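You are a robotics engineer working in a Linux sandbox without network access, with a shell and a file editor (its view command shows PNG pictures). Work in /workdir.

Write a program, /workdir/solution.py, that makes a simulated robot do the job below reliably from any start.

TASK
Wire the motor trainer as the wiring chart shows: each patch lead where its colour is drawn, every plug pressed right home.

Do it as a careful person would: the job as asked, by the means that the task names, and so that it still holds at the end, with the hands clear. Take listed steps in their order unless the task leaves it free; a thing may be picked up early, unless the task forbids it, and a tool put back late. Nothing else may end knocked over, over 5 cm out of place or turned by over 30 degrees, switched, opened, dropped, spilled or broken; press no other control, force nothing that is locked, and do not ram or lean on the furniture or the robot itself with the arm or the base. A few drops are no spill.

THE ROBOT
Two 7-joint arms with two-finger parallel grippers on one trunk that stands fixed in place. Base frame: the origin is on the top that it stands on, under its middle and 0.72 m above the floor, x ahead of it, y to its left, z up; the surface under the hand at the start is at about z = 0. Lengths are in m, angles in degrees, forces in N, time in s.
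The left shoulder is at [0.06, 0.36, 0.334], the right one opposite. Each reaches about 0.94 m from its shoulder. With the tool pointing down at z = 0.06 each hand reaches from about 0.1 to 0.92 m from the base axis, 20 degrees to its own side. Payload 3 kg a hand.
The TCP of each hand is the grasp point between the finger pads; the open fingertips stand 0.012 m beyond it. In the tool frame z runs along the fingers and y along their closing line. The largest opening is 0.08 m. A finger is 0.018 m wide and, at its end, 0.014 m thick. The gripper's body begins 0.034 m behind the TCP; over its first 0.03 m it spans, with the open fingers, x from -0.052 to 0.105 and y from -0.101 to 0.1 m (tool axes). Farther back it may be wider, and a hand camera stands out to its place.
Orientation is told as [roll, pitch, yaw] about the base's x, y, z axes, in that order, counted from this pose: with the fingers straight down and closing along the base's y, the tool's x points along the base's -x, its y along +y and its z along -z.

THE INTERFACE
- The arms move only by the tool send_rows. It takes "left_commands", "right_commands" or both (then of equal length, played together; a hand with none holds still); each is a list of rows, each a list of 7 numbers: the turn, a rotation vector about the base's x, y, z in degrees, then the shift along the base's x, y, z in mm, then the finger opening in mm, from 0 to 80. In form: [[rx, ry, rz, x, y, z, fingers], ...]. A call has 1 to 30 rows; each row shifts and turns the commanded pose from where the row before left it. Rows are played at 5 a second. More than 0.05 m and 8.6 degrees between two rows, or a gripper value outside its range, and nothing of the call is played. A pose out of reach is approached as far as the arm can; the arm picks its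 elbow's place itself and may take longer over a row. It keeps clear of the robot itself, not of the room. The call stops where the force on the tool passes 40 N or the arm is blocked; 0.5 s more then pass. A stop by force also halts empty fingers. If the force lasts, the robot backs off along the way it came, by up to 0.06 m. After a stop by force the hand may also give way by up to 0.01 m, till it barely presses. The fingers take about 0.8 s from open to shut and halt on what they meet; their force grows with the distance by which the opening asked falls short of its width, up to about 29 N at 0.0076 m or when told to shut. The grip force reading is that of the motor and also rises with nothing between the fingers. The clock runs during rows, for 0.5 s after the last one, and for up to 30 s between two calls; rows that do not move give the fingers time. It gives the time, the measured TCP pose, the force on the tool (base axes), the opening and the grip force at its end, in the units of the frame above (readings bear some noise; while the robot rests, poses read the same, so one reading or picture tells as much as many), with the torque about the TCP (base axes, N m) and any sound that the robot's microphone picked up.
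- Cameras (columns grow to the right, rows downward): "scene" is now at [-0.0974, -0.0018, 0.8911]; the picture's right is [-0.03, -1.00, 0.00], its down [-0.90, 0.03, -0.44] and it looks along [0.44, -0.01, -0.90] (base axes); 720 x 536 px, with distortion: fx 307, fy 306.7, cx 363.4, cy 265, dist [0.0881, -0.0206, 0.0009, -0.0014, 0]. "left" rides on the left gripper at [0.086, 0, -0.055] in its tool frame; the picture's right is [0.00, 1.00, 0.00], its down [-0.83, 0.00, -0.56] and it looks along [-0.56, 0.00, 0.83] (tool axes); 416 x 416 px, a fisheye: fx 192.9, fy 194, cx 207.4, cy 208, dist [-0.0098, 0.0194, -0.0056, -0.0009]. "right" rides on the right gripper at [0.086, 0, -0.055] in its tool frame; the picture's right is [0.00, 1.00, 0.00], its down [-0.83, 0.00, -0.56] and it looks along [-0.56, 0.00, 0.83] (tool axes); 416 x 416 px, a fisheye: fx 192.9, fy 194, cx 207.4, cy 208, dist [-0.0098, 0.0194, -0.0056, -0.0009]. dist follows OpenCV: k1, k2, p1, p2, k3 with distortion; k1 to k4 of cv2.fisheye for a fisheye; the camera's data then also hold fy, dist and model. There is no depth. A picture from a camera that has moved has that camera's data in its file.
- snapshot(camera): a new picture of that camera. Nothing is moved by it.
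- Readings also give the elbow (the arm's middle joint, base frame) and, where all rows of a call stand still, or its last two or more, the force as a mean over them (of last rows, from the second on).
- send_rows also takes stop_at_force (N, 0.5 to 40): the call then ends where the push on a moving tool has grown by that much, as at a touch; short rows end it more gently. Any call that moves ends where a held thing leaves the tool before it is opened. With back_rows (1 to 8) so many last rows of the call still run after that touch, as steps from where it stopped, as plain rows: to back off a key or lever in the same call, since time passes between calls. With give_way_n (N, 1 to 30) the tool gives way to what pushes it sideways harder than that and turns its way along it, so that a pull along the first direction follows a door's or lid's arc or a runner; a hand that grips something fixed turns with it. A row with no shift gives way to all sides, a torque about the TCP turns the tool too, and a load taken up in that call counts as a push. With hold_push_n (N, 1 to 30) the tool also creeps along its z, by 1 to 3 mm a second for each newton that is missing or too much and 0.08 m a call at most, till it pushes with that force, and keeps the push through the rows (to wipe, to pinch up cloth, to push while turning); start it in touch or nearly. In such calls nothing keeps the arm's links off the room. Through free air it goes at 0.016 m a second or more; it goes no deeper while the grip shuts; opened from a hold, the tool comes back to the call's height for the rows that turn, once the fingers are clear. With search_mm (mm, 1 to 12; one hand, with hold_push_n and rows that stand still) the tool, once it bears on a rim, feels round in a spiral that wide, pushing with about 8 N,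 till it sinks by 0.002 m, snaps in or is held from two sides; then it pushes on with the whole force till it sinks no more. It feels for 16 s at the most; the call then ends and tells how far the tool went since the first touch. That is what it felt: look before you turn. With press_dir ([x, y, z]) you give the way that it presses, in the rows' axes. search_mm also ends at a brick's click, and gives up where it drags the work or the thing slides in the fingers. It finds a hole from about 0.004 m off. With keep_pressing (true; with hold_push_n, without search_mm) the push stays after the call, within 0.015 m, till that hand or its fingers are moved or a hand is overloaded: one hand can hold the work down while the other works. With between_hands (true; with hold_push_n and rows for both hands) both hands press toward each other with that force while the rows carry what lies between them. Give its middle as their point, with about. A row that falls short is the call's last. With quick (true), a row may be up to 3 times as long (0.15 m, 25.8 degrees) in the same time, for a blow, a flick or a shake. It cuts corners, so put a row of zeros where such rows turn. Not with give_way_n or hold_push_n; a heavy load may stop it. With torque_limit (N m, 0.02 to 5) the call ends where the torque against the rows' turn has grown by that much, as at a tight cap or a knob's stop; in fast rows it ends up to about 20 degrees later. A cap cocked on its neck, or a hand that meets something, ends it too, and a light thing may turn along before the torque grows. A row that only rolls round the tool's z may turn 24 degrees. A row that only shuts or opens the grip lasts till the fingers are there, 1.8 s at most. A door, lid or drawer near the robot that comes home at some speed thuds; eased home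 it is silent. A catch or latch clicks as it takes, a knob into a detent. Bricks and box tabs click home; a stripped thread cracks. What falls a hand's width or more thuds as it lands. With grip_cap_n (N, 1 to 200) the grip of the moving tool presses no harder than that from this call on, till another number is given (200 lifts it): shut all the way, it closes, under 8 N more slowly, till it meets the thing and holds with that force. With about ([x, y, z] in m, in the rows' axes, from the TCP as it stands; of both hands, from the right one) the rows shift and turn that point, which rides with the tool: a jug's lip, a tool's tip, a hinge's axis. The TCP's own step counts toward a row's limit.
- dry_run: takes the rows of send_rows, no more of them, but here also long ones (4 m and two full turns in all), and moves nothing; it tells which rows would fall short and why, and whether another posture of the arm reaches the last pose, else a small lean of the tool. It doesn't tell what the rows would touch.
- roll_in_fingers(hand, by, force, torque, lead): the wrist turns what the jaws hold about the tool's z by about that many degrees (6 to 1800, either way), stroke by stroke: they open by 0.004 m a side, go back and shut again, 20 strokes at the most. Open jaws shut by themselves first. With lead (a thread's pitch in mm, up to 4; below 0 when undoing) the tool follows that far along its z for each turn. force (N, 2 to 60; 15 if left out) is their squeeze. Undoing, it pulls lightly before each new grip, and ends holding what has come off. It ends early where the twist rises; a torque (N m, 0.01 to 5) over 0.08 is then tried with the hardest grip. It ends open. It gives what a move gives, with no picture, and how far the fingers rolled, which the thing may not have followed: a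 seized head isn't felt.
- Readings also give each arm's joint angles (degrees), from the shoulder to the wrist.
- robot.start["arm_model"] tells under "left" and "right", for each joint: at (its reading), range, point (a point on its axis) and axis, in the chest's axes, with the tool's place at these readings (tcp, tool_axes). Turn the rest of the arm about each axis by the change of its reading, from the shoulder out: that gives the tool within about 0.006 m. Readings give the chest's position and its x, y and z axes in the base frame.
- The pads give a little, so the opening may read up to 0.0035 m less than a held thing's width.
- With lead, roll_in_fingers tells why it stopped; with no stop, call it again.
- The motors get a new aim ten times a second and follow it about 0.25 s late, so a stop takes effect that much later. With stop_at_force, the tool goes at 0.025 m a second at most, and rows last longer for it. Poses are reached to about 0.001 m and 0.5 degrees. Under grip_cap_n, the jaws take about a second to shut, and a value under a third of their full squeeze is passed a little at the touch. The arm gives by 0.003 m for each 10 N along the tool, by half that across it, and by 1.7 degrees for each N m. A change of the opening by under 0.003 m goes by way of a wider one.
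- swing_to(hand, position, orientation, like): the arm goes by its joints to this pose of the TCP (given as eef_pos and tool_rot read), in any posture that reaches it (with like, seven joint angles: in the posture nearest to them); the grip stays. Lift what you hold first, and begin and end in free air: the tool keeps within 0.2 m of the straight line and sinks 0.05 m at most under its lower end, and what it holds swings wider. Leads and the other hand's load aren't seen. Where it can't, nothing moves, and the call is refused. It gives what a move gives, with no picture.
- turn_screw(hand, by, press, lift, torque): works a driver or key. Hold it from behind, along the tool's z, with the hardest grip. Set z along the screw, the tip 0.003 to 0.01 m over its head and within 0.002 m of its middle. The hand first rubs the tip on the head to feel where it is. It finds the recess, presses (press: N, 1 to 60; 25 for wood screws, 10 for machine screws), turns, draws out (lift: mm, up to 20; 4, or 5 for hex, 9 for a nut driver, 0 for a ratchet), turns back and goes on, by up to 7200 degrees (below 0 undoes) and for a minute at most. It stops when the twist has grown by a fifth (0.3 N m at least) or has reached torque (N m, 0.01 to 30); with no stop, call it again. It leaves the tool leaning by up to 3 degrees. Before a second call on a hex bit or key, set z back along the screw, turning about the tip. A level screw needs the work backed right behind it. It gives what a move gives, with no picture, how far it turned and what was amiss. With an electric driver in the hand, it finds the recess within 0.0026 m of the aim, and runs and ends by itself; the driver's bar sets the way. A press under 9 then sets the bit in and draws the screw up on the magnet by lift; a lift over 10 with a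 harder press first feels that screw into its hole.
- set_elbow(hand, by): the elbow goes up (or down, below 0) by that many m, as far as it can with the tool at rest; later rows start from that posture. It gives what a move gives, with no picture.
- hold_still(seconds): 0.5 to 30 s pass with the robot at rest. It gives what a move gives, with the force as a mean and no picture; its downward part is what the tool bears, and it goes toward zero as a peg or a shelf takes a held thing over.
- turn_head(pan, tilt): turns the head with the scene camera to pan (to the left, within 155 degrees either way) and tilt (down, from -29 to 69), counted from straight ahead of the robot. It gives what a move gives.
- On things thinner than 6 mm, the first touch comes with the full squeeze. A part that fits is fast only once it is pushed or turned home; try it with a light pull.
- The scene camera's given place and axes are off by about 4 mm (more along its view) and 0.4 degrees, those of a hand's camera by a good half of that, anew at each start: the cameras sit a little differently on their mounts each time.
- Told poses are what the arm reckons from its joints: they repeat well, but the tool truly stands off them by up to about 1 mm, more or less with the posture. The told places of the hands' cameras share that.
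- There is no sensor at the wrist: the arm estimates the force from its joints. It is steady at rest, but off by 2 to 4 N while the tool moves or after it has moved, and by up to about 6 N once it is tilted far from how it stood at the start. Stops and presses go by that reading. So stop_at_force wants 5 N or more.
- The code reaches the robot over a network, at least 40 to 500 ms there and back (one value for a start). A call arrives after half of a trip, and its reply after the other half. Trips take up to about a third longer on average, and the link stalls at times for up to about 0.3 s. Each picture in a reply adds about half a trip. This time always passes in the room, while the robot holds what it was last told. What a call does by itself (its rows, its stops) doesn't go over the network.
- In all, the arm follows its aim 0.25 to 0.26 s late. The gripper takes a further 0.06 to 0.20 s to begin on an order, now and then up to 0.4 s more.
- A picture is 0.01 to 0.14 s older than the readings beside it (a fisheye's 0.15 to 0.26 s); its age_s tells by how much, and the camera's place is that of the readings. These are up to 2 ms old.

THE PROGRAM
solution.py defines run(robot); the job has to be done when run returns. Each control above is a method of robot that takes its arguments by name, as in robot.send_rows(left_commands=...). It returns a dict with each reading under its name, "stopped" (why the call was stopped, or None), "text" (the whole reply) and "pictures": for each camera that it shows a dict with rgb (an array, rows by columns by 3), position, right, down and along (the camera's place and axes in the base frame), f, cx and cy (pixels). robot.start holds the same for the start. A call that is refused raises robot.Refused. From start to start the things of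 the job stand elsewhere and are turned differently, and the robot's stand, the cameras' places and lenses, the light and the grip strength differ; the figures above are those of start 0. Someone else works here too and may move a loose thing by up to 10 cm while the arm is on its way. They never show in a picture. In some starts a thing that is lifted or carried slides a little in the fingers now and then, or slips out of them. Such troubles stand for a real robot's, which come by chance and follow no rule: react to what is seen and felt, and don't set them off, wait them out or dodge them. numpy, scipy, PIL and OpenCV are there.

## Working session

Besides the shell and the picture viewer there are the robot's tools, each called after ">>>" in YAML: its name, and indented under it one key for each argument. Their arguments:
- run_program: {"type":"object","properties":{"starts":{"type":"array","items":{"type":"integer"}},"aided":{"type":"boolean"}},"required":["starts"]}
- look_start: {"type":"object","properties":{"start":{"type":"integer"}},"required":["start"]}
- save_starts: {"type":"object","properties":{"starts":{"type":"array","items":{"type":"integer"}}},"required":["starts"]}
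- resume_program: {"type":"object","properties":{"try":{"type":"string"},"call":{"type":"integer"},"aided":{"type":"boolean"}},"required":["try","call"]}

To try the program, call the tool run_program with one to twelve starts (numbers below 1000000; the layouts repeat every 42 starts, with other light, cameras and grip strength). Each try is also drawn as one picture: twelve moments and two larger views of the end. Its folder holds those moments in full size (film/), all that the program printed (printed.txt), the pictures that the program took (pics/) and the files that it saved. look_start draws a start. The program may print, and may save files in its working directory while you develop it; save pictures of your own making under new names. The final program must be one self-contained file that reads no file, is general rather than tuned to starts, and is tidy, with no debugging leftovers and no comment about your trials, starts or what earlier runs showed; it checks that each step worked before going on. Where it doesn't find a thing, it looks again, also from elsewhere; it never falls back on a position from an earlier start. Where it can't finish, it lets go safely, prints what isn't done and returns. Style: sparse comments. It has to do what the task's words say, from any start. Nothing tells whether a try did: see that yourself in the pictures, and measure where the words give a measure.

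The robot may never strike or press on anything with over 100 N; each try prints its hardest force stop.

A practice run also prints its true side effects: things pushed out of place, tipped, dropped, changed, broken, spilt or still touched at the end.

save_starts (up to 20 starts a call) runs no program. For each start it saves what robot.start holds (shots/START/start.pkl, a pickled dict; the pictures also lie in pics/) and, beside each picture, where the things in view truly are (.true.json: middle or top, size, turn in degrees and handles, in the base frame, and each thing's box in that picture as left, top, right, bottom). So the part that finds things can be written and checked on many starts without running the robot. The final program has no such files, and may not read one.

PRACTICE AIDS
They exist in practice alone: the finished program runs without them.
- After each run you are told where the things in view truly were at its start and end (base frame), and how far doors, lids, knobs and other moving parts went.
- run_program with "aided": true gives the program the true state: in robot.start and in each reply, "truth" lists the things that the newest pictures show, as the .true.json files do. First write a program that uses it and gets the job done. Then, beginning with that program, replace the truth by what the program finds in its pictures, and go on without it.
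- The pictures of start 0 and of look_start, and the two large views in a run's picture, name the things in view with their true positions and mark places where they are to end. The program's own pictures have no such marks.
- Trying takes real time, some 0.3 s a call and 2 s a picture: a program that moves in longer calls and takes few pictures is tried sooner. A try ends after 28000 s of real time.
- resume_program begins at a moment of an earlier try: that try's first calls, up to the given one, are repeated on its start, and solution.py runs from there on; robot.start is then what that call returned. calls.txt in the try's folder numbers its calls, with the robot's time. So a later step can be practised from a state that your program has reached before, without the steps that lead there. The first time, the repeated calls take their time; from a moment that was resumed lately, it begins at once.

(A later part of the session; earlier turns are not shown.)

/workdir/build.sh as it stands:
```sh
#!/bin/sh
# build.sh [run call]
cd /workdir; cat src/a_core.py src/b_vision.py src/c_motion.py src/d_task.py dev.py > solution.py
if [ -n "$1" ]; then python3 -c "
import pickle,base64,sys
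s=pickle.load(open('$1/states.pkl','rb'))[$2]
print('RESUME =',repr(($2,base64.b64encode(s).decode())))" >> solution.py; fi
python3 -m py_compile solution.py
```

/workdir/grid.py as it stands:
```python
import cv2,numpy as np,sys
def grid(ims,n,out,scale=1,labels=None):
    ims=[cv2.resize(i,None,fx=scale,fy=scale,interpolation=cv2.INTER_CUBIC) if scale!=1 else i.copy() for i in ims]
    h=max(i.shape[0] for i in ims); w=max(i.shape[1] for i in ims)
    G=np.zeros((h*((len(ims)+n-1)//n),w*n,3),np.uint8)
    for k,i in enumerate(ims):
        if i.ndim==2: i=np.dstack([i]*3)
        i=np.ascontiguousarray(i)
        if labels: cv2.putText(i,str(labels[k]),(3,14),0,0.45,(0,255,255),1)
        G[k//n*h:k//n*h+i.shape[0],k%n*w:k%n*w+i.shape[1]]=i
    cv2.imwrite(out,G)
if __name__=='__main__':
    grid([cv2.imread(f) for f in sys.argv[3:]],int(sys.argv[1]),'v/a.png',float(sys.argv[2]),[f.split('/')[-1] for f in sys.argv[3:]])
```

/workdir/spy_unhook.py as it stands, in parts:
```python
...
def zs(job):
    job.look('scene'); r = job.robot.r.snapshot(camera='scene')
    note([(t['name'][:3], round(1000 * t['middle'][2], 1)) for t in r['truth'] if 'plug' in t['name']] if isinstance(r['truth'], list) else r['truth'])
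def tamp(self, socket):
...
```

```bash
cd /workdir && sed -n 450,900p src/d_task.py
```

```text
            descent = [(p + t * (height - p[2]) * Z, R) for t in (1, 0.75, 0.5, 0.25, 0)]
            q = self.lead_in(hand, descent, q, gap=0.02) if np.isfinite(cost) else None
            if q is not None and self.route(hand, q, floor=height - 0.05, **tether):
                self.swing(hand, q, floor=height - 0.05, **tether)
                self.line(hand, p + 0.015 * Z, R)
                self.line(hand, p, stop_at_force=7)
                self.loose[colour].append(place)
                self.let_go(hand, 0.14)
                return
        raise Trouble(f"no place to lay the {colour} plug")

    def trail(self, colour, hand, socket):
        """Lets the hanging plug down beside the trainer and draws it straight on the way to the socket."""
        target, length = self.room.socket(socket) * [1, 1, 0], self.cord_length(colour)
        places = []
        for yaw, away in product(range(0, 360, 10), (0.19, 0.21, 0.23)):
            plug = Plug(target + away * heading(yaw) + RADIUS * Z, heading(yaw))
            way = target + SOCKET_TOP * Z + np.arange(0.01, 0.15, 0.02)[:, None] * plug.pin
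            crowded = sum(ramp(norm(self.room.socket(name) - way).min(), 0.04, 0.015)
                          for name in NAMES if name != socket)
            near = ramp(self.room.trainer_distance(plug.at(-BODY - CONE)), 0.1, 0.04)
            if self.room.distance(plug.at(0.09)) > 0.03 and -0.4 < plug.at(0.07)[1] < 0.45:
                places.append((10 * (away - 0.19) + 1.5 * near + crowded, plug))
        for place in self.good_places(colour, places, ahead=0.07):
            away = norm((place.face - target)[:2])
            low = np.sqrt(max((length - 0.04) ** 2 - away ** 2, 0.125 ** 2))
            steps = ((away + 0.065, self.hanging(colour)), (away + 0.065, length + 0.05), (away + 0.04, length - 0.06),
                     (away - 0.08, low), (0, low), (0, 0.136))
            points = [target + d * place.pin + z * Z for d, z in steps]
            outward = np.cross(points[0] - self.arms[hand].points[1], Z)
            for lean, (R, q) in product((0, 30), self.plan_insertion(hand, socket, place.pin)):
                poses = [(p, turn(outward, lean * share) @ R) for p, share in zip(points, (1, 0.8, 0.5, 0, 0, 0))]
                q = self.lead_in(hand, poses, q)
                if q is not None and self.route(hand, q, self.hanging(colour) - 0.06):
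                    self.swing(hand, q, floor=self.hanging(colour) - 0.06)
                    self.check_hold(hand)
                    self.through(hand, poses[1:], step=0.018)
                    self.loose[colour] = [place]
                    return R
        return self.go_over(hand, socket, floor=0.12)

    # Handing over

    def taking_way(self, plug, R, roll):
        """Poses that lead to the body of a plug held by the tool R: to look, to close in, to grip.

        The hand comes slantwise, with its camera uppermost, so that the cord runs out
        between the fingers at the back and is not folded against the plug.
        """
        poses, slant = [], 0.027 * ramp(plug.pin @ R[:, 2], 0.36, 0.14)
        for angle, back, over in ((90 * np.sign(roll), 0.065, 0.015), (roll, 0.06, slant), (roll, 0, 0)):
            tool = frame(plug.pin, turn(plug.pin, angle) @ R[:, 2])
            poses.append((plug.at(-HOLD - back) + over * tool[:, 0], tool))
        return poses

    def taking_roll(self, giver):
        """The turn about the plug that leaves room between the hands."""
        own, other, rooms = hand_spheres(0.004), hand_spheres(0.026), {}
        for roll in (135, 150):
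            p, R = self.taking_way(self.held[giver], np.eye(3), roll)[-1]
            apart = norm((p + other[:, :3] @ R.T)[:, None] - own[:, :3]) - other[:, 3:] - own[:, 3]
            rooms[roll] = min(apart[~FINGERS].min(), apart[:, ~FINGERS].min(), 0.012)
        return max(rooms, key=rooms.get)

    def plan_meeting(self, colour, giver):
        """Postures in which the giver shows the plug's rear end to the other hand."""
        taker, rng, tether = OTHER[giver], self.rng, self.tether(colour)
        length, held, roll = self.cord_length(colour), self.held[giver], self.taking_roll(giver)
        dip = 44 + 0.5 * np.degrees(np.arcsin(held.pin[2]))
        floor = 0.12 if tether else self.hanging(colour) - 0.08
        for _ in range(6):
            options = []
            while len(options) < 200:
                if tether:
                    face = tether["anchor"] + rng.uniform((-0.08, -0.14, 0.06), (0.16, 0.14, 0.15))
                else:
                    face = self.room.on_trainer((0, 0), floor + 0.06) + rng.uniform((0, -0.08, 0), (0.09, 0.08, 0.04))
                way = turn(Z, (90 if giver == "left" else -90) + rng.uniform(-45, 45))
                way = way @ turn(Y, dip + rng.uniform(-13, 13)) @ turn(X, rng.uniform(-30, 30))
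                plug = Plug(face, way[:, 0])
                if tether and norm(plug.at(-0.07) - tether["anchor"]) > length - 0.09:
                    continue
                give = min((holding(held, face, plug.pin, s * way[:, 1]) for s in (1, -1)), key=lambda pose: pose[1][2, 2])
                sign = rng.choice((1, -1))
                takes = self.taking_way(plug, give[1], sign * roll)[::-1]
                fall = unit(tether["anchor"] - plug.at(-0.06)) - Z if tether else -Z
                cost = 5 * (1 + frame(plug.pin, fall)[:, 0] @ takes[0][1][:, 0])
                for hand, (p, R) in ((giver, give), (taker, takes[0])):
                    wrist = p - 0.3 * R[:, 2]
                    cost += 15 * max(0.38 - norm(wrist - self.arms[hand].points[1]), 0) + 1 + R[2, 2]
                    cost += 20 * max(0.12 - self.room.distance(np.array([wrist, p - 0.07 * R[:, 2]])).min(), 0)
                options.append((cost, give, takes, sign))
            options = sorted(options, key=lambda option: option[0])[:45]
            Q, cost = self.postures(giver, [o[1] for o in options], other=PARKED)
            Q2, cost2 = self.postures(taker, [o[2][0] for o in options], gap=0.026, other=False)
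            cost += cost2 + [0.5 * o[0] for o in options]
            for i in np.argsort(cost)[:np.isfinite(cost).sum()]:
                _, (p, R), takes, sign = options[i]
                path, back = self.trace(taker, Q2[i], takes[1:]), self.follow(giver, Q[i], p - 0.06 * R[:, 2], R)
                if path is not None and back is not None and self.clearance(taker, path, 0.026, Q[i], True).min() > 0.008:
                    if self.route(giver, Q[i], floor, **tether) and self.route(taker, path[-1], 0.17, gap=0.026, other=Q[i]):
                        return Q[i], floor, path[-1], sign * roll
        raise Trouble("no place for the hands to meet")

    def see_in_hand(self, view, colour, hand):
        """Where the plug sits in a hand that holds its pin. The pads keep it in the tool's middle plane."""
        held, (p, R) = self.held[hand], self.pose(hand)
        view.dark[:] = 0
        clues, across = [(view, view.likeness(colour))], np.cross(held.pin, Y)

        def unpack(x):
            U = np.cos(x[:, 2:]) * held.pin + np.sin(x[:, 2:]) * across
            return p + (held.at(0.01) + (x[:, :1] - 0.01) * U + x[:, 1:2] * np.cross(U, Y)) @ R.T, U @ R.T

        for spread in np.array([(0.003, 0.003, 0.25), (0.004, 0.005, 1.2)]):
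            def score(x, blur):
                return plug_evidence(clues, *unpack(x), blur)[0] - 0.01 * ((x / spread) ** 2).sum(1)

            x, _ = climb(lambda x: score(x, 0.002), np.zeros(3), spread, 6, 300)
            x, _ = climb(lambda x: score(x, 0), x, (0.001, 0.001, 0.08), 7, 80)
            F, U = unpack(x[None])
            total, most = plug_evidence(clues, F, U)
            note("in hand", x, total[0] / max(most[0], 0.3))
            if total[0] > 0.35 * max(most[0], 0.3):
                self.held[hand] = relative(Plug(F[0], U[0]), p, R)
                if abs(x[2]) > 0.45:
                    raise Trouble(f"the {colour} plug has turned in the fingers")
                return Plug(F[0], U[0])
        raise Trouble(f"the {colour} plug is not to be seen in the hand")

    def hand_over(self, colour, giver):
        taker = OTHER[giver]
        q, floor, ready, roll = self.plan_meeting(colour, giver)
        self.swing(giver, q, floor=floor, **self.tether(colour))
        self.check_hold(giver)
        self.grip(taker, 0.026)
        self.swing(taker, ready, floor=0.17)
        self.settle(taker)
        self.check_hold(giver)
        plug = self.see_in_hand(self.look(taker), colour, giver)
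        note("roll", roll)
        _, (near, R), (p, _) = self.taking_way(plug, self.pose(giver)[1], roll)
        self.line(taker, near, R)
        self.line(taker, (near + p) / 2)
        if self.line(taker, p, stop_at_force=8):
            raise Trouble("the hands met something")
        self.width[taker] = self.grip(taker, 0)
        if not 0.009 < self.width[taker] < 0.0128:
            raise Trouble(f"the {colour} plug was not taken over")
        self.held[taker] = UPRIGHT
        del self.held[giver]
        self.grip(giver, 0.022)
        self.ease(giver, -0.06 * self.aim[giver][1][:, 2])
        self.park(giver)
        self.check_hold(taker)

    # Plugging in

    def plan_insertion(self, hand, socket, cord=np.zeros(3)):
        """Turns of the tool that suit a socket, best first, each with the posture high over it."""
        poses = [holding(UPRIGHT, self.room.socket(socket), -Z, heading(yaw)) for yaw in range(0, 360, 15)]
        Q, cost = self.postures(hand, poses, gap=0.02, other=PARKED, skip=socket)
        cost += [1.5 * R[:, 0] @ cord for _, R in poses]
        plans = [(poses[i][1], self.follow(hand, Q[i], poses[i][0] + 0.08 * Z, poses[i][1]))
                 for i in np.argsort(cost)[:min(np.isfinite(cost).sum(), 6)]]
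        return [plan for plan in plans if plan[1] is not None]

    def room_to_feel(self, socket, points, R):
        """Whether the fingers keep clear of other plugs with the TCP at these points."""
        fingers = hand_spheres(0.011)[FINGERS]
        return (self.room.distance(points[:, None] + fingers[:, :3] @ R.T, socket) - fingers[:, 3]).min(1) > 0.002

    def feel_home(self, hand, socket, R):
        """Where the TCP stands when the held plug is right home. The pin feels that height on the bare face."""
        home = self.home(hand, socket, R)
        self.line(hand, home + (PIN + 0.012) * Z, R, rest=1)
        view = self.look(hand)
        _, saturation, value = view.shade()
        ring = np.array([heading(angle) for angle in range(0, 360, 20)])
        spots = self.room.socket(socket) + 0.014 * ring[:, None] + 0.005 * ring
        bare = view.read(value - 2 * saturation, spots).min(1)
        bare += 3 * self.room_to_feel(socket, home + PIN * Z + 0.014 * ring, R)
        heights = []
        for _ in range(2):
            way = ring[bare.argmax()]
            bare -= ring @ way > 0.5
            self.line(hand, home + 0.014 * way + (PIN + 0.012) * Z)
            if not self.shift(hand, -0.022 * Z, step=0.0015, stop_at_force=6):
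                raise Trouble("the held plug does not reach the trainer")
            heights.append(self.pose(hand)[0][2] - PIN_FELT)
            self.shift(hand, 0.008 * Z)
        note("felt", np.array(heights) - home[2])
        if abs(min(heights) - home[2]) > 0.0055:
            raise Trouble("the plug has shifted in the fingers")
        return np.r_[home[:2], min(heights)]

    def press(self, hand, home):
        """Presses down until the plug bears, feeling for the hole if need be. Tells whether it went right home."""
        self.line(hand, home + (PIN + 0.005) * Z)
        self.line(hand, home - 0.011 * Z, stop_at_force=15)
        heard = self.now["text"]
        note("short", self.pose(hand)[0] - home, "snap" in heard)
        if self.pose(hand)[0][2] > home[2] + 0.01:
            self.send(hand, [[0] * 7] * 3, hold_push_n=14, search_mm=5, press_dir=[0, 0, -1])
            self.aim[hand] = self.pose(hand)
            heard += self.now["text"]
            note("short", self.pose(hand)[0] - home, "snap" in heard)
        if 0.0006 < self.pose(hand)[0][2] - home[2] < 0.01:
            self.line(hand, np.r_[self.pose(hand)[0][:2], home[2] - 0.011], stop_at_force=15)
            heard += self.now["text"]
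            note("short", self.pose(hand)[0] - home, "snap" in heard)
        if "snap" in heard and self.pose(hand)[0][2] < home[2] + 0.0012:
            return True
        self.pull(hand, np.r_[self.pose(hand)[0][:2], home[2] + PIN + 0.003])
        return False

    def pull(self, hand, p):
        """Draws the held plug out of its socket; the pop that this makes is no cause for alarm."""
        jolted = self.jolted
        self.line(hand, p, step=0.006)
        self.jolted = jolted

    def sweep(self, hand, socket, home, radius):
        """Draws the held plug's pin round a socket to push cords off it."""
        over, R = home + PIN * Z, self.aim[hand][1]
        points = [over]
        for angle in range(0, 600, 20):
            ray = over + np.linspace(0, radius * min(angle / 200, 1), 12)[:, None] * heading(angle)
            points.append(ray[max(np.cumprod(self.room_to_feel(socket, ray, R)).sum() - 1, 0)])
        self.through(hand, [(p, R) for p in (*points, over + 0.003 * Z)], step=0.008)

    def home(self, hand, socket, R):
        """Where the TCP stands when the plug that it holds is right home."""
        face = place_layout(self.trainer_for[hand])[NAMES.index(socket)]
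        return np.r_[face[:2], SOCKET_TOP] - R @ UPRIGHT.face

    def go_over(self, hand, socket, cord=np.zeros(3), **limits):
        for R, q in self.plan_insertion(hand, socket, cord):
            if self.route(hand, q, **limits):
                self.swing(hand, q, **limits)
                return R
        raise Trouble(f"no room over socket {socket}")

    def draw_in(self, colour, hand, socket):
        """Comes to the socket from beyond the lead's other plug, so that the slack trails behind the hand."""
        limits = dict(floor=0.12, **self.tether(colour))
        over = self.room.socket(socket) * [1, 1, 0] + 0.136 * Z
        span = (limits["anchor"] - over) * [1, 1, 0]
        for (R, q), beyond in product(self.plan_insertion(hand, socket, unit(span))[:3], (0.08, 0.05)):
            q = self.lead_in(hand, [(over + t * (span + beyond * unit(span)), R) for t in (1, 0.5, 0)], q)
            if q is not None and self.route(hand, q, **limits):
                self.swing(hand, q, **limits)
                self.line(hand, over, R, step=0.015)
                return R
        return self.go_over(hand, socket, unit(span), **limits)

    def insert(self, colour, hand, socket):
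        """Plugs in the held plug. Where a cord keeps it from going home, that is swept aside."""
        limits = dict(floor=0.12, **self.tether(colour))
        R = (self.draw_in if self.seated(colour) else self.trail)(colour, hand, socket)
        for _ in range(3):
            self.check_hold(hand)
            home = self.feel_home(hand, socket, R)
            for radius in (0, 0.018, 0.03):
                self.check_hold(hand)
                if radius:
                    self.sweep(hand, socket, home, radius)
                    self.look(hand)
                if self.press(hand, home):
                    self.room.filled[socket] = colour
                    self.tries[colour] = 0
                    return self.let_go(hand, self.loop_height(colour), aside=0.03 * R[:, 0])
            self.rise(hand, 0.15)
            R = self.go_over(hand, socket, R[:, 0], **limits)
        raise Trouble(f"the {colour} plug did not go into socket {socket}")

    def take_seated(self, socket):
        """Grips the plug in a socket and returns the hand that holds it."""
        hands = [hand for hand in HANDS[::1 if SOCKETS[socket][1] > 0 else -1] if self.plan_insertion(hand, socket)]
        if not hands:
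            raise Trouble(f"no room over socket {socket}")
        hand = hands[0]
        cord = unit(sum(self.room.socket(name) - self.room.socket(socket) for name in self.wiring[self.room.filled[socket]]))
        self.park(OTHER[hand])
        self.grip(hand, 0.02)
        home = self.home(hand, socket, self.go_over(hand, socket, cord, floor=0.17))
        self.line(hand, home + 0.04 * Z)
        self.line(hand, home + 0.002 * Z, stop_at_force=8)
        self.width[hand] = self.grip(hand, 0)
        if not 0.009 < self.width[hand] < 0.0135:
            self.jolted |= self.width[hand] < 0.006
            raise Trouble(f"the plug in socket {socket} was missed")
        return hand

    def press_again(self, socket):
        hand = self.take_seated(socket)
        self.shift(hand, -0.018 * Z, stop_at_force=15)
        self.let_go(hand, self.loop_height(self.room.filled[socket]), aside=0.03 * self.aim[hand][1][:, 0])

    def plug_anew(self, socket):
        """Pulls a plug out and puts it in again, so that the lead's loose plug comes to lie elsewhere."""
        hand = self.take_seated(socket)
        self.pull(hand, self.pose(hand)[0] + 0.03 * Z)
        colour = self.room.filled.pop(socket)
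        self.held[hand], self.loose[colour] = UPRIGHT, []
        self.rise(hand, self.hanging(colour))
        self.insert(colour, hand, socket)

    def loop_height(self, colour):
        """The height over which the fingers cannot catch in a plugged lead."""
        return 0.13 + self.cord_length(colour) / 2

    def let_go(self, hand, height, aside=np.zeros(3)):
        self.held.pop(hand, None)
        self.aim[hand] = self.pose(hand)
        self.grip(hand, 0.02)
        self.ease(hand, 0.025 * Z)
        if aside.any() and self.way_is_free(hand, 0.035 * Z + aside):
            self.ease(hand, 0.035 * Z + aside)
        self.rise(hand, height, gently=True)
        self.settle(hand)
        self.views = [self.look(hand)]

    # The whole job

    def seat_plug(self, colour):
        plugs, seated = self.loose[colour], self.seated(colour)
        note(colour, [(p.face, p.pin, round(p.score, 2)) for p in plugs])
        free = [name for name in self.wiring[colour] if name not in self.room.filled]
        options = []
        for plug in plugs:
            socket = min(free, key=lambda name: norm(self.room.socket(name) - plug.face) - 3 * abs(SOCKETS[name][1]))
            grasp = self.plan_grasp(colour, plug, [hand for hand in HANDS if self.plan_insertion(OTHER[hand], socket)])
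            options += [(grasp.cost, grasp, socket)] if grasp else []
        if min([np.inf] + [option[0] for option in options]) > 3:
            grasps = [self.plan_grasp(colour, plug, HANDS, towing=True) for plug in plugs]
            options += [(grasp.cost + 2, grasp, None) for grasp in grasps if grasp]
        cost, grasp, socket = min(options, key=lambda option: option[0], default=(np.inf, None, None))
        note("cost", cost, socket)
        self.tries[colour] += 1
        if grasp is None or self.tries[colour] % 4 == 0 or (seated and cost > 7):
            return self.plug_anew(seated[0]) if seated else self.drag_by_cord(colour)
        grasp = self.aim_at(colour, grasp, towing=socket is None)
        self.pick(colour, grasp, 0.11 if seated or socket is None else self.hanging(colour))
        if socket is None:
            return self.put_down(colour, grasp.hand)
        self.hand_over(colour, grasp.hand)
        self.insert(colour, OTHER[grasp.hand], socket)

    def withdraw(self, hand):
        """Opens a hand, backs it away and parks it, as far as that can be done."""
        self.held.pop(hand, None)
        if self.parked(hand):
            return
        self.aim[hand] = p, R = self.pose(hand)
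        if self.opening[hand] == 0:
            self.grip(hand, self.gap(hand) + 0.008)
        for way in (-R[:, 2], Z - R[:, 2], Z):
            q = self.follow(hand, self.joints(hand), p + 0.05 * unit(way), R)
            if q is not None and np.diff(self.clearance(hand, np.array([self.joints(hand), q])))[0] > -0.002:
                with suppress(Trouble):
                    self.ease(hand, 0.05 * unit(way))
                    break
        for height in (0.3, 0.35, 0.4):
            with suppress(Trouble):
                self.rise(hand, height, gently=True)
                self.grip(hand, 0.079)
                return self.park(hand)
        with suppress(Trouble):
            self.shift(hand, Z * max(0.42 - self.pose(hand)[0][2], 0), stop_at_force=35)
            self.hop(hand, PARKED)

    def recover(self, colour):
        """Frees the hands after a step has failed."""
        for hand in sorted(HANDS, key=lambda h: h in self.held):
            if hand in self.held and self.gap(hand) > 0.001:
                self.aim[hand] = self.pose(hand)
                with suppress(Trouble):
                    self.put_down(colour, hand)
            self.withdraw(hand)
        self.views = []

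    def urgency(self, colour):
        """Lower for the lead that should be seen to sooner."""
        if self.seated(colour):
            return 0.3 * self.tries[colour] - 1
        places = [plug.face for plug in self.loose[colour]]
        away = self.room.trainer_distance(np.array(places)).mean() if places else 0.5
        return away + 2 * self.cord_length(colour) + 0.15 * self.tries[colour]

    def choose(self, todo):
        """Locates the most urgent lead or, where others lie across it, the uppermost of them."""
        colour, passed = min(todo, key=self.urgency), []
        while colour:
            passed.append(colour)
            self.locate(colour)
            others = [c for c in todo if c not in passed and self.tries[c] < 6]
            colour = next((c for c in others if self.lies_on(c, colour)), None)
        return passed[-1]

    def attempt(self, colour, step, *arguments):
        try:
            step(*arguments)
        except Trouble as trouble:
            print(trouble)
            self.recover(colour)

    def work(self):
        self.study()
        note(self.wiring, self.room.trainer, self.room.chart, {c: len(p) for c, p in self.loose.items()})
        doubtful, pressed, checked = set(), Counter(), False
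        for _ in range(110):
            if self.jolted:
                doubtful |= self.inspect() | set(self.room.filled)
            doubtful = {name for name in doubtful if name in self.room.filled and pressed[name] < 2}
            todo = [colour for colour in COLOURS if len(self.seated(colour)) < 2 and self.tries[colour] < 10]
            if todo:
                colour, checked = self.choose(todo), False
                self.attempt(colour, self.seat_plug, colour)
            elif doubtful:
                name, checked = min(doubtful), False
                doubtful.remove(name)
                pressed[name] += 1
                self.attempt(self.room.filled[name], self.press_again, name)
            elif checked:
                break
            else:
                doubtful, checked = {name for name in self.inspect() if not pressed[name]}, True

    def finish(self):
        for hand in HANDS:
            self.withdraw(hand)
        self.look("scene")
        if not self.wiring:
            print("Not done: no lead is plugged in.")
        for colour, names in (self.wiring or {}).items():
            if len(self.seated(colour)) < 2:
                print(f"Not done: the {colour} lead does not join {names[0]} and {names[1]}.")


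def run(robot):
    job = Job(robot)
    try:
        job.work()
    except Trouble as trouble:
        print(trouble)
    job.finish()
```

```bash
cd /workdir && sed -i "s/t\['middle'\]\[2\]/t['centre'][2]/" spy_unhook.py && ./build.sh runs/029_start26 948 && cat spy_unhook.py >> solution.py && echo FIRST=test >> solution.py && python3 -m py_compile solution.py
```

```text
(no output)
```

>>> resume_program:
  try: "029_start26"
  call: 948
  aided: true

```text
start 26: the program ran to its end; ended at 2052 s after 163 calls; force stops 0; side effects: none; picture: runs/036_start26/film.png
truly, at the start (base frame, m): red patch lead middle [0.226, 0.117, 0.003]; red banana plug middle [0.154, 0.082, 0.006], turned -80.0 degrees; red banana plug middle [0.159, 0.052, 0.006], turned -80.0 degrees; black patch lead middle [0.271, 0.234, 0.003]; black banana plug middle [0.178, 0.22, 0.006], turned -72.0 degrees; black banana plug middle [0.187, 0.192, 0.006], turned -72.0 degrees; yellow patch lead middle [0.417, 0.332, 0.003]; yellow banana plug middle [0.324, 0.323, 0.006], turned -75.0 degrees; yellow banana plug middle [0.332, 0.294, 0.006], turned -75.0 degrees; blue patch lead middle [0.465, -0.164, 0.003]; blue banana plug middle [0.378, -0.151, 0.006], turned -97.0 degrees; blue banana plug middle [0.374, -0.181, 0.006], turned -97.0 degrees; green patch lead middle [0.297, -0.125, 0.005]; green banana plug middle [0.209, -0.099, 0.006], turned -71.0 degrees; green banana plug middle [0.219, -0.127, 0.006], turned -71.0 degrees; orange patch lead middle [0.431, -0.253, 0.002]
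truly, at the end (base frame, m): red patch lead middle [0.41, 0.061, 0.053]; red banana plug middle [0.425, 0.098, 0.045], turned 80.0 degrees; red banana plug middle [0.425, 0.042, 0.045], turned 76.0 degrees; black patch lead middle [0.359, 0.1, 0.063]; black banana plug middle [0.381, 0.042, 0.046], turned -98.0 degrees; black banana plug middle [0.387, 0.098, 0.045], turned -1.0 degrees; yellow patch lead middle [0.314, 0.109, 0.06]; yellow banana plug middle [0.329, 0.042, 0.048], turned -75.0 degrees; yellow banana plug middle [0.329, 0.098, 0.045], turned -4.0 degrees; blue patch lead middle [0.369, -0.076, 0.061]; blue banana plug middle [0.403, -0.002, 0.045], turned 160.0 degrees; blue banana plug middle [0.337, -0.064, 0.046], turned 168.0 degrees; green patch lead middle [0.37, -0.026, 0.088]; green banana plug middle [0.355, -0.002, 0.045], turned -167.0 degrees; green banana plug middle [0.381, -0.064, 0.046], turned 175.0 degrees; orange patch lead middle [0.269, -0.016, 0.047]
free at 70
```

```bash
cd /workdir && cut -c1-260 runs/036_start26/trace.txt | grep -v "snap [0-9]" | awk 'NR>20' | head -200
```

```text
[971 1792s 54r]     test>take_seated>grip r [0.3545, -0.0009, 0.0585] [0, 0, -30] F [-1.1, -2.5, 2.2] gap 0.0118 
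[972 1793s 57r]     test>line r [0.3552, -0.0018, 0.0606] [0, 0, -30] F [0.8, -2.7, -5.5] gap 0.011 
[973 1795s 60r]     test>let_go>grip r [0.3552, -0.0018, 0.0606] [0, 0, -30] F [-0.4, -0.4, 1.6] gap 0.02 
[974 1796s 62r]     test>let_go>ease>line r [0.3546, -0.0017, 0.0875] [0, 0, -30] F [-0.1, -1.0, -1.2] gap 0.02 
[975 1799s 64r]     test>let_go>ease>line r [0.3293, 0.0137, 0.1228] [0, 0, -30] F [0.7, -0.6, -0.3] gap 0.02 
[976 1805s 66r]     test>let_go>rise>ease>line r [0.3287, 0.0132, 0.2531] [0, 0, -30] F [-1.9, -0.1, -1.3] gap 0.02 
[977 1806s 66r]     test>let_go>settle r [0.3286, 0.0132, 0.2528] [0, 0, -30] F [-1.9, -0.1, -1.2] gap 0.02 
[979 1808s 68r]     test>take_seated>park>swing r [0.3563, -0.0874, 0.3582] [1, 0, -32] F [0.1, -0.3, 1.1] gap 0.02 
[980 1811s 70r]     test>take_seated>park>swing r [0.2585, -0.7647, 0.4335] [3, 0, -55] F [-0.3, -0.3, -0.1] gap 0.02 
[981 1813s 70r]     test>take_seated>park>swing r [0.2077, -0.8947, 0.4126] [2, 4, -61] F [-0.5, -0.3, 0.6] gap 0.02 
[982 1814s 71r]     test>take_seated>grip l [0.2086, 0.8948, 0.4127] [-2, 4, 61] F [-0.4, -0.4, -0.9] gap 0.0199 
[983 1816s 72r]     test>take_seated>go_over>swing l [0.2735, 0.7592, 0.412] [1, -3, 9] F [-1.1, 1.3, 0.5] gap 0.0199 
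[984 1820s 74r]     test>take_seated>go_over>swing l [0.3365, 0.1821, 0.2051] [-3, 4, 164] F [-0.1, 1.5, 1.2] gap 0.0199 
[985 1822s 75r]     test>take_seated>go_over>swing l [0.3304, 0.0416, 0.1359] [0, 0, 105] F [-1.0, 2.7, 2.3] gap 0.0199 
[986 1823s 75r]     test>take_seated>line l [0.3316, 0.0413, 0.0963] [0, 0, 105] F [-1.1, -0.4, 1.4] gap 0.0199 
[987 1825s 77r]     test>take_seated>line l [0.3312, 0.0418, 0.0582] [0, 0, 105] F [-1.0, -0.2, 1.7] gap 0.0199 
[988 1826s 78r]     test>take_seated>grip l [0.3303, 0.0416, 0.058] [0, 0, 105] F [-2.6, -0.3, 1.7] gap 0.0109 
[989 1828s 80r]     test>line l [0.3304, 0.0415, 0.0608] [0, 0, 105] F [-3.4, -1.1, -8.4] gap 0.0109 
[990 1830s 82r]     test>let_go>grip l [0.3303, 0.0415, 0.0608] [0, 0, 105] F [-0.4, 0.8, -1.4] gap 0.0199 
[991 1831s 83r]     test>let_go>ease>line l [0.3309, 0.0416, 0.0883] [0, 0, 105] F [-0.9, 0.6, -0.8] gap 0.0199 
[992 1834s 85r]     test>let_go>ease>line l [0.3388, 0.0119, 0.1232] [0, 0, 105] F [0.8, 0.5, 0.4] gap 0.0199 
[993 1838s 86r]     test>let_go>rise>ease>line l [0.379, -0.0068, 0.2126] [0, 0, 105] F [-0.4, 0.3, 0.4] gap 0.0199 
[994 1839s 87r]     test>let_go>settle l [0.3791, -0.0067, 0.2126] [0, 0, 105] F [-0.3, 0.3, 0.5] gap 0.0199 
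[996 1841s 88r]     test>take_seated>grip l [0.3791, -0.0067, 0.2125] [0, 0, 105] F [-0.8, 0.1, 0.0] gap 0.0199 
[997 1842s 89r]     test>take_seated>go_over>swing l [0.3819, 0.042, 0.1354] [0, 0, 105] F [-0.5, -0.9, 2.5] gap 0.0199 
[998 1843s 89r]     test>take_seated>line l [0.3833, 0.0416, 0.0958] [0, 0, 105] F [0.5, -0.6, 0.4] gap 0.0199 
[999 1846s 92r]     test>take_seated>line l [0.3832, 0.0419, 0.058] [0, 0, 105] F [-1.4, -0.1, 2.9] gap 0.0199 
[1000 1847s 94r]     test>take_seated>grip l [0.3822, 0.0417, 0.0582] [0, 0, 105] F [-4.1, -1.2, 2.7] gap 0.0115 
[1001 1848s 96r]     test>line l [0.3822, 0.0417, 0.06] [0, 0, 105] F [-3.1, -1.3, -7.7] gap 0.0115 
[1002 1850s 98r]     test>let_go>grip l [0.3822, 0.0416, 0.0604] [0, 0, 105] F [-1.2, -0.7, 0.2] gap 0.0196 
[1003 1852s 100r]     test>let_go>ease>line l [0.3829, 0.0417, 0.0871] [0, 0, 105] F [0.2, 0.1, 0.2] gap 0.0194 
[1004 1854s 102r]     test>let_go>ease>line l [0.3911, 0.0124, 0.1231] [0, 0, 105] F [-1.3, -0.2, -0.3] gap 0.0194 
[1005 1861s 104r]     test>let_go>rise>ease>line l [0.4506, -0.0131, 0.2535] [0, 0, 105] F [-0.8, -1.0, -0.4] gap 0.0194 
[1006 1862s 104r]     test>let_go>settle l [0.4506, -0.0131, 0.2533] [0, 0, 105] F [-0.9, -0.8, 0.3] gap 0.0194 
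[1008 1863s 105r]     test>withdraw>rise>ease>line l [0.4544, -0.0142, 0.2598] [0, 0, 105] F [-0.4, 0.6, 0.7] gap 0.0194 
[1009 1865s 106r]     test>withdraw>grip l [0.4544, -0.0143, 0.2599] [0, 0, 105] F [-0.7, 0.0, 0.3] gap 0.0788 
[1010 1867s 107r]     test>withdraw>park>swing l [0.4089, 0.2338, 0.3556] [-7, 4, -178] F [0.2, -0.5, -0.5] gap 0.0788 
[1011 1871s 109r]     test>withdraw>park>swing l [0.2211, 0.8825, 0.4332] [-2, 2, 52] F [0.6, -1.5, 0.2] gap 0.0788 
[1012 1872s 110r]     test>withdraw>park>swing l [0.2083, 0.8945, 0.4125] [-2, 4, 61] F [-0.6, 0.0, 0.2] gap 0.0788 
[1013 1872s 111r] [('red', 46.0), ('red', 45.0), ('bla', 47.0), ('bla', 46.0), ('yel', 48.0), ('yel', 45.0), ('blu', 45.0), ('blu', 46.0), ('gre', 47.0), ('gre', 46.0)]
[1014 1876s 113r]     test>inspect>swing l [0.2774, 0.8005, 0.4506] [-8, -1, 41] F [-1.0, 0.4, 0.9] gap 0.0788 
[1015 1878s 114r]     test>inspect>swing l [0.4238, 0.1304, 0.2893] [-19, -10, -43] F [-1.6, 0.7, 1.3] gap 0.0788 
[1016 1880s 115r]     test>inspect>swing l [0.384, 0.0805, 0.1916] [-20, -10, -43] F [-0.9, 0.5, 0.1] gap 0.0788 
[1017 1881s 115r]     test>inspect>settle l [0.384, 0.0805, 0.1917] [-20, -10, -43] F [-0.8, 0.3, 0.2] gap 0.0788 
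[1019 1884s 117r]     test>inspect>swing l [0.3381, 0.0026, 0.2113] [7, -16, -11] F [0.9, 0.6, 0.3] gap 0.0788 
[1020 1885s 118r]     test>inspect>settle l [0.3379, 0.0025, 0.2113] [7, -16, -11] F [1.0, 0.4, 0.8] gap 0.0788 
[1022 1888s 120r]     test>inspect>swing l [0.4095, -0.0543, 0.2079] [24, -6, 2] F [-0.2, 1.5, 1.4] gap 0.0788 
[1023 1888s 122r]     test>inspect>settle l [0.4093, -0.0542, 0.2078] [24, -6, 2] F [-0.4, 1.9, 1.6] gap 0.0788 
[1024 1888s 123r] V+ red 0.45 0 1.98
[1024 1888s 123r] +12 red 0.57 2 2.11
[1024 1888s 123r] COUNT orange 0.5 2 1.57
[1024 1888s 123r] ENC orange 0.49 0 1.62
[1024 1888s 123r] PWM yellow 0.26 1 1.57
[1024 1888s 123r] IN yellow 0.5 1 2.49
[1024 1888s 123r] B green 0.24 3 1.66
[1024 1888s 123r] M1 green 0.51 0 1.45
[1024 1888s 123r] A blue -0.01 4 2.24
[1024 1888s 123r] M2 blue 0.45 0 1.54
[1024 1888s 123r] 0 V black 0.24 0 2.22
[1024 1888s 123r] GND black 0.3 0 2.15
[1025 1891s 124r]     test>tamp>grip l [0.4093, -0.0542, 0.2077] [24, -6, 2] F [-0.2, 2.1, 1.3] gap 0.0 
[1026 1893s 125r]     test>tamp>go_over>swing l [0.4436, -0.0079, 0.1942] [14, -2, 11] F [-1.5, -3.3, 1.6] gap 0.0 
[1027 1894s 126r]     test>tamp>go_over>swing l [0.426, 0.0986, 0.1362] [0, 0, 30] F [-0.3, -1.8, 0.6] gap 0.0 
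[1028 1895s 126r]     test>tamp>line l [0.427, 0.0982, 0.1061] [0, 0, 30] F [-1.5, -1.5, 3.0] gap 0.0 
[1029 1898s 128r]     test>tamp>line l [0.4279, 0.0966, 0.0852] [0, 0, 30] F [-2.4, 0.2, 9.2] gap 0.0 stopped in row 2 (left hand): the force on the tool changed by as much as was asked; the c
[1029 1898s 128r] +12 [ 0.0012 -0.0014  0.0292]
[1031 1902s 131r]     test>tamp>ease>line l [0.4267, 0.0974, 0.1826] [0, 0, 30] F [-0.3, -0.8, -0.9] gap 0.0 
[1032 1904s 132r]     test>tamp>go_over>swing l [0.388, 0.0979, 0.1357] [0, 0, 15] F [-0.2, 0.3, 1.6] gap 0.0 
[1033 1905s 133r]     test>tamp>line l [0.3887, 0.0978, 0.1062] [0, 0, 15] F [-1.1, 1.0, 1.6] gap 0.0 
[1034 1907s 135r]     test>tamp>line l [0.3958, 0.0976, 0.0861] [0, -1, 15] F [1.9, 1.7, 8.5] gap 0.0 stopped in row 2 (left hand): the force on the tool changed by as much as was asked; the c
[1034 1907s 135r] 0 V [ 0.0071 -0.0003  0.0301]
[1036 1912s 138r]     test>tamp>ease>line l [0.3929, 0.0977, 0.1832] [0, 0, 15] F [-2.6, -0.5, -0.7] gap 0.0 
[1037 1914s 140r]     test>tamp>go_over>swing l [0.3301, 0.0976, 0.1355] [0, 0, -30] F [1.2, -0.6, 1.4] gap 0.0 
[1038 1915s 140r]     test>tamp>line l [0.331, 0.0979, 0.1062] [0, 0, -30] F [-0.9, -0.5, 1.4] gap 0.0 
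[1039 1917s 143r]     test>tamp>line l [0.3356, 0.0998, 0.0876] [0, 0, -30] F [2.4, 2.3, 8.7] gap 0.0 stopped in row 2 (left hand): the force on the tool changed by as much as was asked; the c
[1039 1917s 143r] PWM [0.005  0.0019 0.0316]
[1041 1922s 146r]     test>tamp>ease>line l [0.3337, 0.0991, 0.1856] [0, 0, -30] F [-0.7, -1.3, -0.2] gap 0.0 
[1042 1923s 147r]     test>tamp>go_over>swing l [0.2918, 0.0981, 0.1362] [0, 0, -45] F [-0.8, 0.3, 2.7] gap 0.0 
[1043 1924s 147r]     test>tamp>line l [0.2927, 0.0973, 0.1058] [0, 0, -45] F [-0.9, 0.8, 2.4] gap 0.0 
[1044 1926s 151r]     test>tamp>line l [0.2982, 0.0984, 0.0853] [0, 0, -45] F [2.7, 6.7, 9.3] gap 0.0 stopped in row 2 (left hand): the force on the tool changed by as much as was asked; the c
[1044 1926s 151r] COUNT [0.0055 0.0005 0.0293]
[1046 1931s 154r]     test>tamp>ease>line l [0.296, 0.0982, 0.1829] [0, 0, -45] F [-1.3, 0.5, -0.2] gap 0.0 
[1047 1934s 155r]     test>tamp>go_over>swing l [0.4254, 0.0427, 0.136] [0, 0, -45] F [0.8, 0.2, 0.5] gap 0.0 
[1048 1935s 156r]     test>tamp>line l [0.4267, 0.0421, 0.1061] [0, 0, -45] F [-0.1, -1.0, 1.6] gap 0.0 
[1049 1937s 158r]     test>tamp>line l [0.4312, 0.0373, 0.087] [0, -1, -45] F [1.3, -3.2, 5.8] gap 0.0 stopped in row 2 (left hand): the force on the tool changed by as much as was asked; the c
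[1049 1937s 158r] V+ [ 0.0044 -0.0047  0.031 ]
[1051 1942s 162r]     test>tamp>ease>line l [0.4294, 0.0389, 0.1834] [0, -1, -45] F [-0.4, -0.5, -2.0] gap 0.0 
[1052 1944s 163r]     test>tamp>go_over>swing l [0.3815, 0.042, 0.1361] [0, 0, -60] F [0.8, -0.7, 1.0] gap 0.0 
[1053 1945s 163r]     test>tamp>line l [0.3823, 0.0422, 0.1057] [0, 0, -60] F [-0.2, -0.6, 1.3] gap 0.0 
[1054 1947s 166r]     test>tamp>line l [0.3875, 0.0393, 0.0871] [0, -1, -60] F [1.4, -2.1, 6.5] gap 0.0 stopped in row 2 (left hand): the force on the tool changed by as much as was asked; the c
[1054 1947s 166r] GND [ 0.0047 -0.0026  0.0311]
[1056 1952s 169r]     test>tamp>ease>line l [0.3855, 0.0404, 0.1845] [0, 0, -60] F [-1.0, 0.6, -2.0] gap 0.0 
[1057 1953s 170r]     test>tamp>go_over>swing l [0.3288, 0.0424, 0.1358] [0, 0, -60] F [0.5, 0.3, 1.9] gap 0.0 
[1058 1954s 171r]     test>tamp>line l [0.3304, 0.042, 0.106] [0, 0, -60] F [-1.6, 0.3, 0.3] gap 0.0 
[1059 1956s 173r]     test>tamp>line l [0.3357, 0.0417, 0.0881] [0, 0, -60] F [2.3, 2.0, 7.5] gap 0.0 stopped in row 2 (left hand): the force on the tool changed by as much as was asked; the c
[1059 1956s 173r] IN [ 0.0049 -0.0001  0.0321]
[1061 1961s 176r]     test>tamp>ease>line l [0.3335, 0.0417, 0.1854] [0, 0, -60] F [-1.6, 0.9, -0.3] gap 0.0 
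[1062 1964s 178r]     test>tamp>park>swing l [0.3926, 0.3307, 0.3212] [0, -5, -26] F [-0.4, -1.8, 0.4] gap 0.0 
[1063 1967s 179r]     test>tamp>park>swing l [0.2082, 0.8947, 0.4127] [-2, 4, 61] F [-1.4, -1.0, 0.1] gap 0.0 
[1064 1968s 180r]     test>tamp>grip r [0.2078, -0.8947, 0.4123] [2, 4, -61] F [0.7, -0.3, 0.8] gap 0.0 
[1065 1973s 182r]     test>tamp>go_over>swing r [0.4042, -0.2532, 0.2833] [-4, -7, -15] F [0.4, -1.9, 0.0] gap 0.0 
[1066 1975s 183r]     test>tamp>go_over>swing r [0.4036, -0.0013, 0.1359] [0, 0, 0] F [-0.6, -2.1, 0.3] gap 0.0 
[1067 1976s 184r]     test>tamp>line r [0.4028, -0.0013, 0.1061] [0, 0, 0] F [-1.0, 0.7, 2.0] gap 0.0 
[1068 1978s 187r]     test>tamp>line r [0.4053, -0.0007, 0.0855] [0, 0, 0] F [0.4, -3.0, 7.2] gap 0.0 stopped in row 2 (right hand): the force on the tool changed by as much as was asked; the 
[1068 1978s 187r] A [0.0025 0.0008 0.0295]
[1070 1983s 191r]     test>tamp>ease>line r [0.4027, -0.0018, 0.1827] [0, 0, 0] F [0.8, 1.0, 0.3] gap 0.0 
[1071 1984s 191r]     test>tamp>go_over>swing r [0.3559, -0.0014, 0.136] [0, 0, 0] F [0.7, -0.8, 1.2] gap 0.0 
[1072 1985s 192r]     test>tamp>line r [0.3552, -0.0009, 0.1062] [0, 0, 0] F [-0.1, -0.3, 1.9] gap 0.0 
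[1073 1988s 194r]     test>tamp>line r [0.3552, -0.0007, 0.0855] [0, 0, 0] F [-3.2, -2.0, 7.9] gap 0.0 stopped in row 2 (right hand): the force on the tool changed by as much as was asked; the 
[1073 1988s 194r] B [0.0003 0.0008 0.0295]
[1075 1992s 198r]     test>tamp>ease>line r [0.3548, -0.0017, 0.1822] [0, 0, 0] F [0.1, -0.8, -0.1] gap 0.0 
[1076 1994s 198r]     test>tamp>go_over>swing r [0.382, -0.0639, 0.1353] [0, 0, -15] F [-0.2, 0.2, -0.6] gap 0.0 
[1077 1995s 199r]     test>tamp>line r [0.3805, -0.0631, 0.1059] [0, 0, -15] F [-0.6, -1.0, 1.2] gap 0.0 
[1078 1997s 201r]     test>tamp>line r [0.3788, -0.0632, 0.0892] [0, 0, -15] F [-5.7, -0.9, 7.7] gap 0.0 stopped in row 2 (right hand): the force on the tool changed by as much as was asked; the 
[1078 1997s 201r] M1 [-0.0021  0.0003  0.0332]
[1080 2002s 205r]     test>tamp>ease>line r [0.3804, -0.0634, 0.1867] [0, 0, -15] F [0.2, -0.8, -0.8] gap 0.0 
[1081 2003s 205r]     test>tamp>go_over>swing r [0.3384, -0.0638, 0.1356] [0, 0, 0] F [0.7, -0.8, 1.4] gap 0.0 
[1082 2004s 206r]     test>tamp>line r [0.3364, -0.0634, 0.1061] [0, 0, 0] F [-1.0, -0.8, 1.2] gap 0.0 
[1083 2006s 209r]     test>tamp>line r [0.3389, -0.0653, 0.0879] [0, 0, 0] F [0.6, -6.6, 7.7] gap 0.0 stopped in row 2 (right hand): the force on the tool changed by as much as was asked; the 
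[1083 2006s 209r] M2 [ 0.0019 -0.0018  0.0319]
[1085 2011s 212r]     test>tamp>ease>line r [0.3369, -0.0636, 0.1853] [0, 0, 0] F [-0.9, -1.5, -0.5] gap 0.0 
[1086 2013s 213r]     test>tamp>go_over>swing r [0.2944, -0.0638, 0.1355] [0, 0, 30] F [0.3, -1.5, 0.5] gap 0.0 
[1087 2014s 213r]     test>tamp>line r [0.2934, -0.0628, 0.1062] [0, 0, 30] F [-0.6, -1.7, 0.7] gap 0.0 
[1088 2016s 216r]     test>tamp>line r [0.2986, -0.059, 0.0855] [0, -1, 30] F [2.7, 0.0, 9.6] gap 0.0 stopped in row 2 (right hand): the force on the tool changed by as much as was asked; the 
[1088 2016s 216r] ENC [0.0056 0.0046 0.0295]
[1090 2021s 219r]     test>tamp>ease>line r [0.2962, -0.0604, 0.1825] [0, 0, 30] F [0.7, 0.2, -0.4] gap 0.0 
[1091 2022s 220r]     test>withdraw>grip r [0.2963, -0.0604, 0.1824] [0, 0, 30] F [0.7, 0.0, -0.3] gap 0.008 
[1092 2025s 221r]     test>withdraw>ease>line r [0.2959, -0.0608, 0.2333] [0, 0, 30] F [-0.3, -1.2, -0.4] gap 0.008 
[1093 2028s 222r]     test>withdraw>rise>ease>line r [0.2963, -0.0605, 0.3002] [0, 0, 30] F [-0.5, 0.2, -0.7] gap 0.008 
[1094 2030s 223r]     test>withdraw>grip r [0.2963, -0.0606, 0.3] [0, 0, 30] F [-0.4, 0.2, -0.7] gap 0.079 
[1095 2032s 224r]     test>withdraw>park>swing r [0.3629, -0.1137, 0.4171] [5, -3, 20] F [-0.4, -0.1, -0.3] gap 0.079 
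[1096 2036s 225r]     test>withdraw>park>swing r [0.2894, -0.8049, 0.5088] [2, 4, -61] F [-1.4, -0.5, 1.0] gap 0.079 
[1097 2037s 226r]     test>withdraw>park>swing r [0.2085, -0.8943, 0.4127] [2, 4, -61] F [-0.2, -0.2, 1.3] gap 0.079 
[1098 2037s 228r] [('red', 45.0), ('red', 45.0), ('bla', 46.0), ('bla', 45.0), ('yel', 48.0), ('yel', 45.0), ('blu', 45.0), ('blu', 46.0), ('gre', 45.0), ('gre', 46.0)]
[1099 2041s 229r]     test>inspect>swing l [0.2908, 0.7127, 0.3419] [-13, -2, 29] F [-2.5, 1.1, -0.3] gap 0.0 
[1100 2044s 231r]     test>inspect>swing l [0.3771, 0.0787, 0.1856] [-22, 5, -17] F [-1.1, -0.2, 0.3] gap 0.0 
[1101 2044s 231r]     test>inspect>settle l [0.3774, 0.079, 0.1859] [-22, 5, -17] F [-2.1, 0.0, 0.2] gap 0.0 
[1103 2048s 233r]     test>inspect>swing l [0.3218, -0.0027, 0.1891] [11, -7, -10] F [-0.8, 0.2, 0.9] gap 0.0 
[1104 2048s 233r]     test>inspect>settle l [0.3221, -0.0025, 0.1891] [11, -7, -10] F [-1.2, -0.1, 0.6] gap 0.0 
[1106 2051s 235r]     test>inspect>swing l [0.3569, -0.0537, 0.1809] [24, -8, 20] F [-0.7, -0.7, 2.4] gap 0.0 
[1107 2052s 235r]     test>inspect>settle l [0.3569, -0.0538, 0.1811] [24, -9, 20] F [-1.4, -1.0, 1.1] gap 0.0 
[1108 2052s 236r] V+ red 0.45 2 2.06
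[1108 2052s 236r] +12 red 0.51 2 2.07
[1108 2052s 236r] COUNT orange 0.56 2 1.49
[1108 2052s 236r] ENC orange 0.53 1 1.82
[1108 2052s 236r] PWM yellow 0.5 3 1.32
[1108 2052s 236r] IN yellow 0.53 2 2.49
[1108 2052s 236r] B green 0.47 2 2.41
[1108 2052s 236r] M1 green 0.25 4 2.21
[1108 2052s 236r] A blue 0.22 0 2.15
[1108 2052s 236r] M2 blue 0.46 0 1.65
[1108 2052s 236r] 0 V black 0.38 11 1.29
[1108 2052s 236r] GND black 0.39 0 2.24
```

```bash
cd /workdir && cat lg.py | head -30; python3 lg.py "036_26:1030,1035,1055,1060,1074,1102,1105,1108" 4 1.0
```

```text
# lg.py "run:n1,n2.. run2:n.." ncols scale : first snapshot at or after each call number
import sys,pickle,numpy as np
from grid import *
ims=[];lb=[]
for part in sys.argv[1].split():
    run,ns=part.split(':'); L=pickle.load(open('runs/'+run.replace('_','_start')+'/log.pkl','rb'))
    for n in ns.split(','):
        t,c,r=next((l for l in L if l[2]['n']>=int(n)),L[-1])[:3]; im=r['pictures'][c]['rgb'][...,::-1]
        if c=='scene': im=cv2.resize(im[60:340,220:500],(416,416),interpolation=cv2.INTER_CUBIC)
        ims.append(im); lb.append(f"{run} {r['n']} {t} {c[0]}")
grid(ims,int(sys.argv[2]) if len(sys.argv)>2 else 4,'v/a.png',float(sys.argv[3]) if len(sys.argv)>3 else 1,lb)
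```

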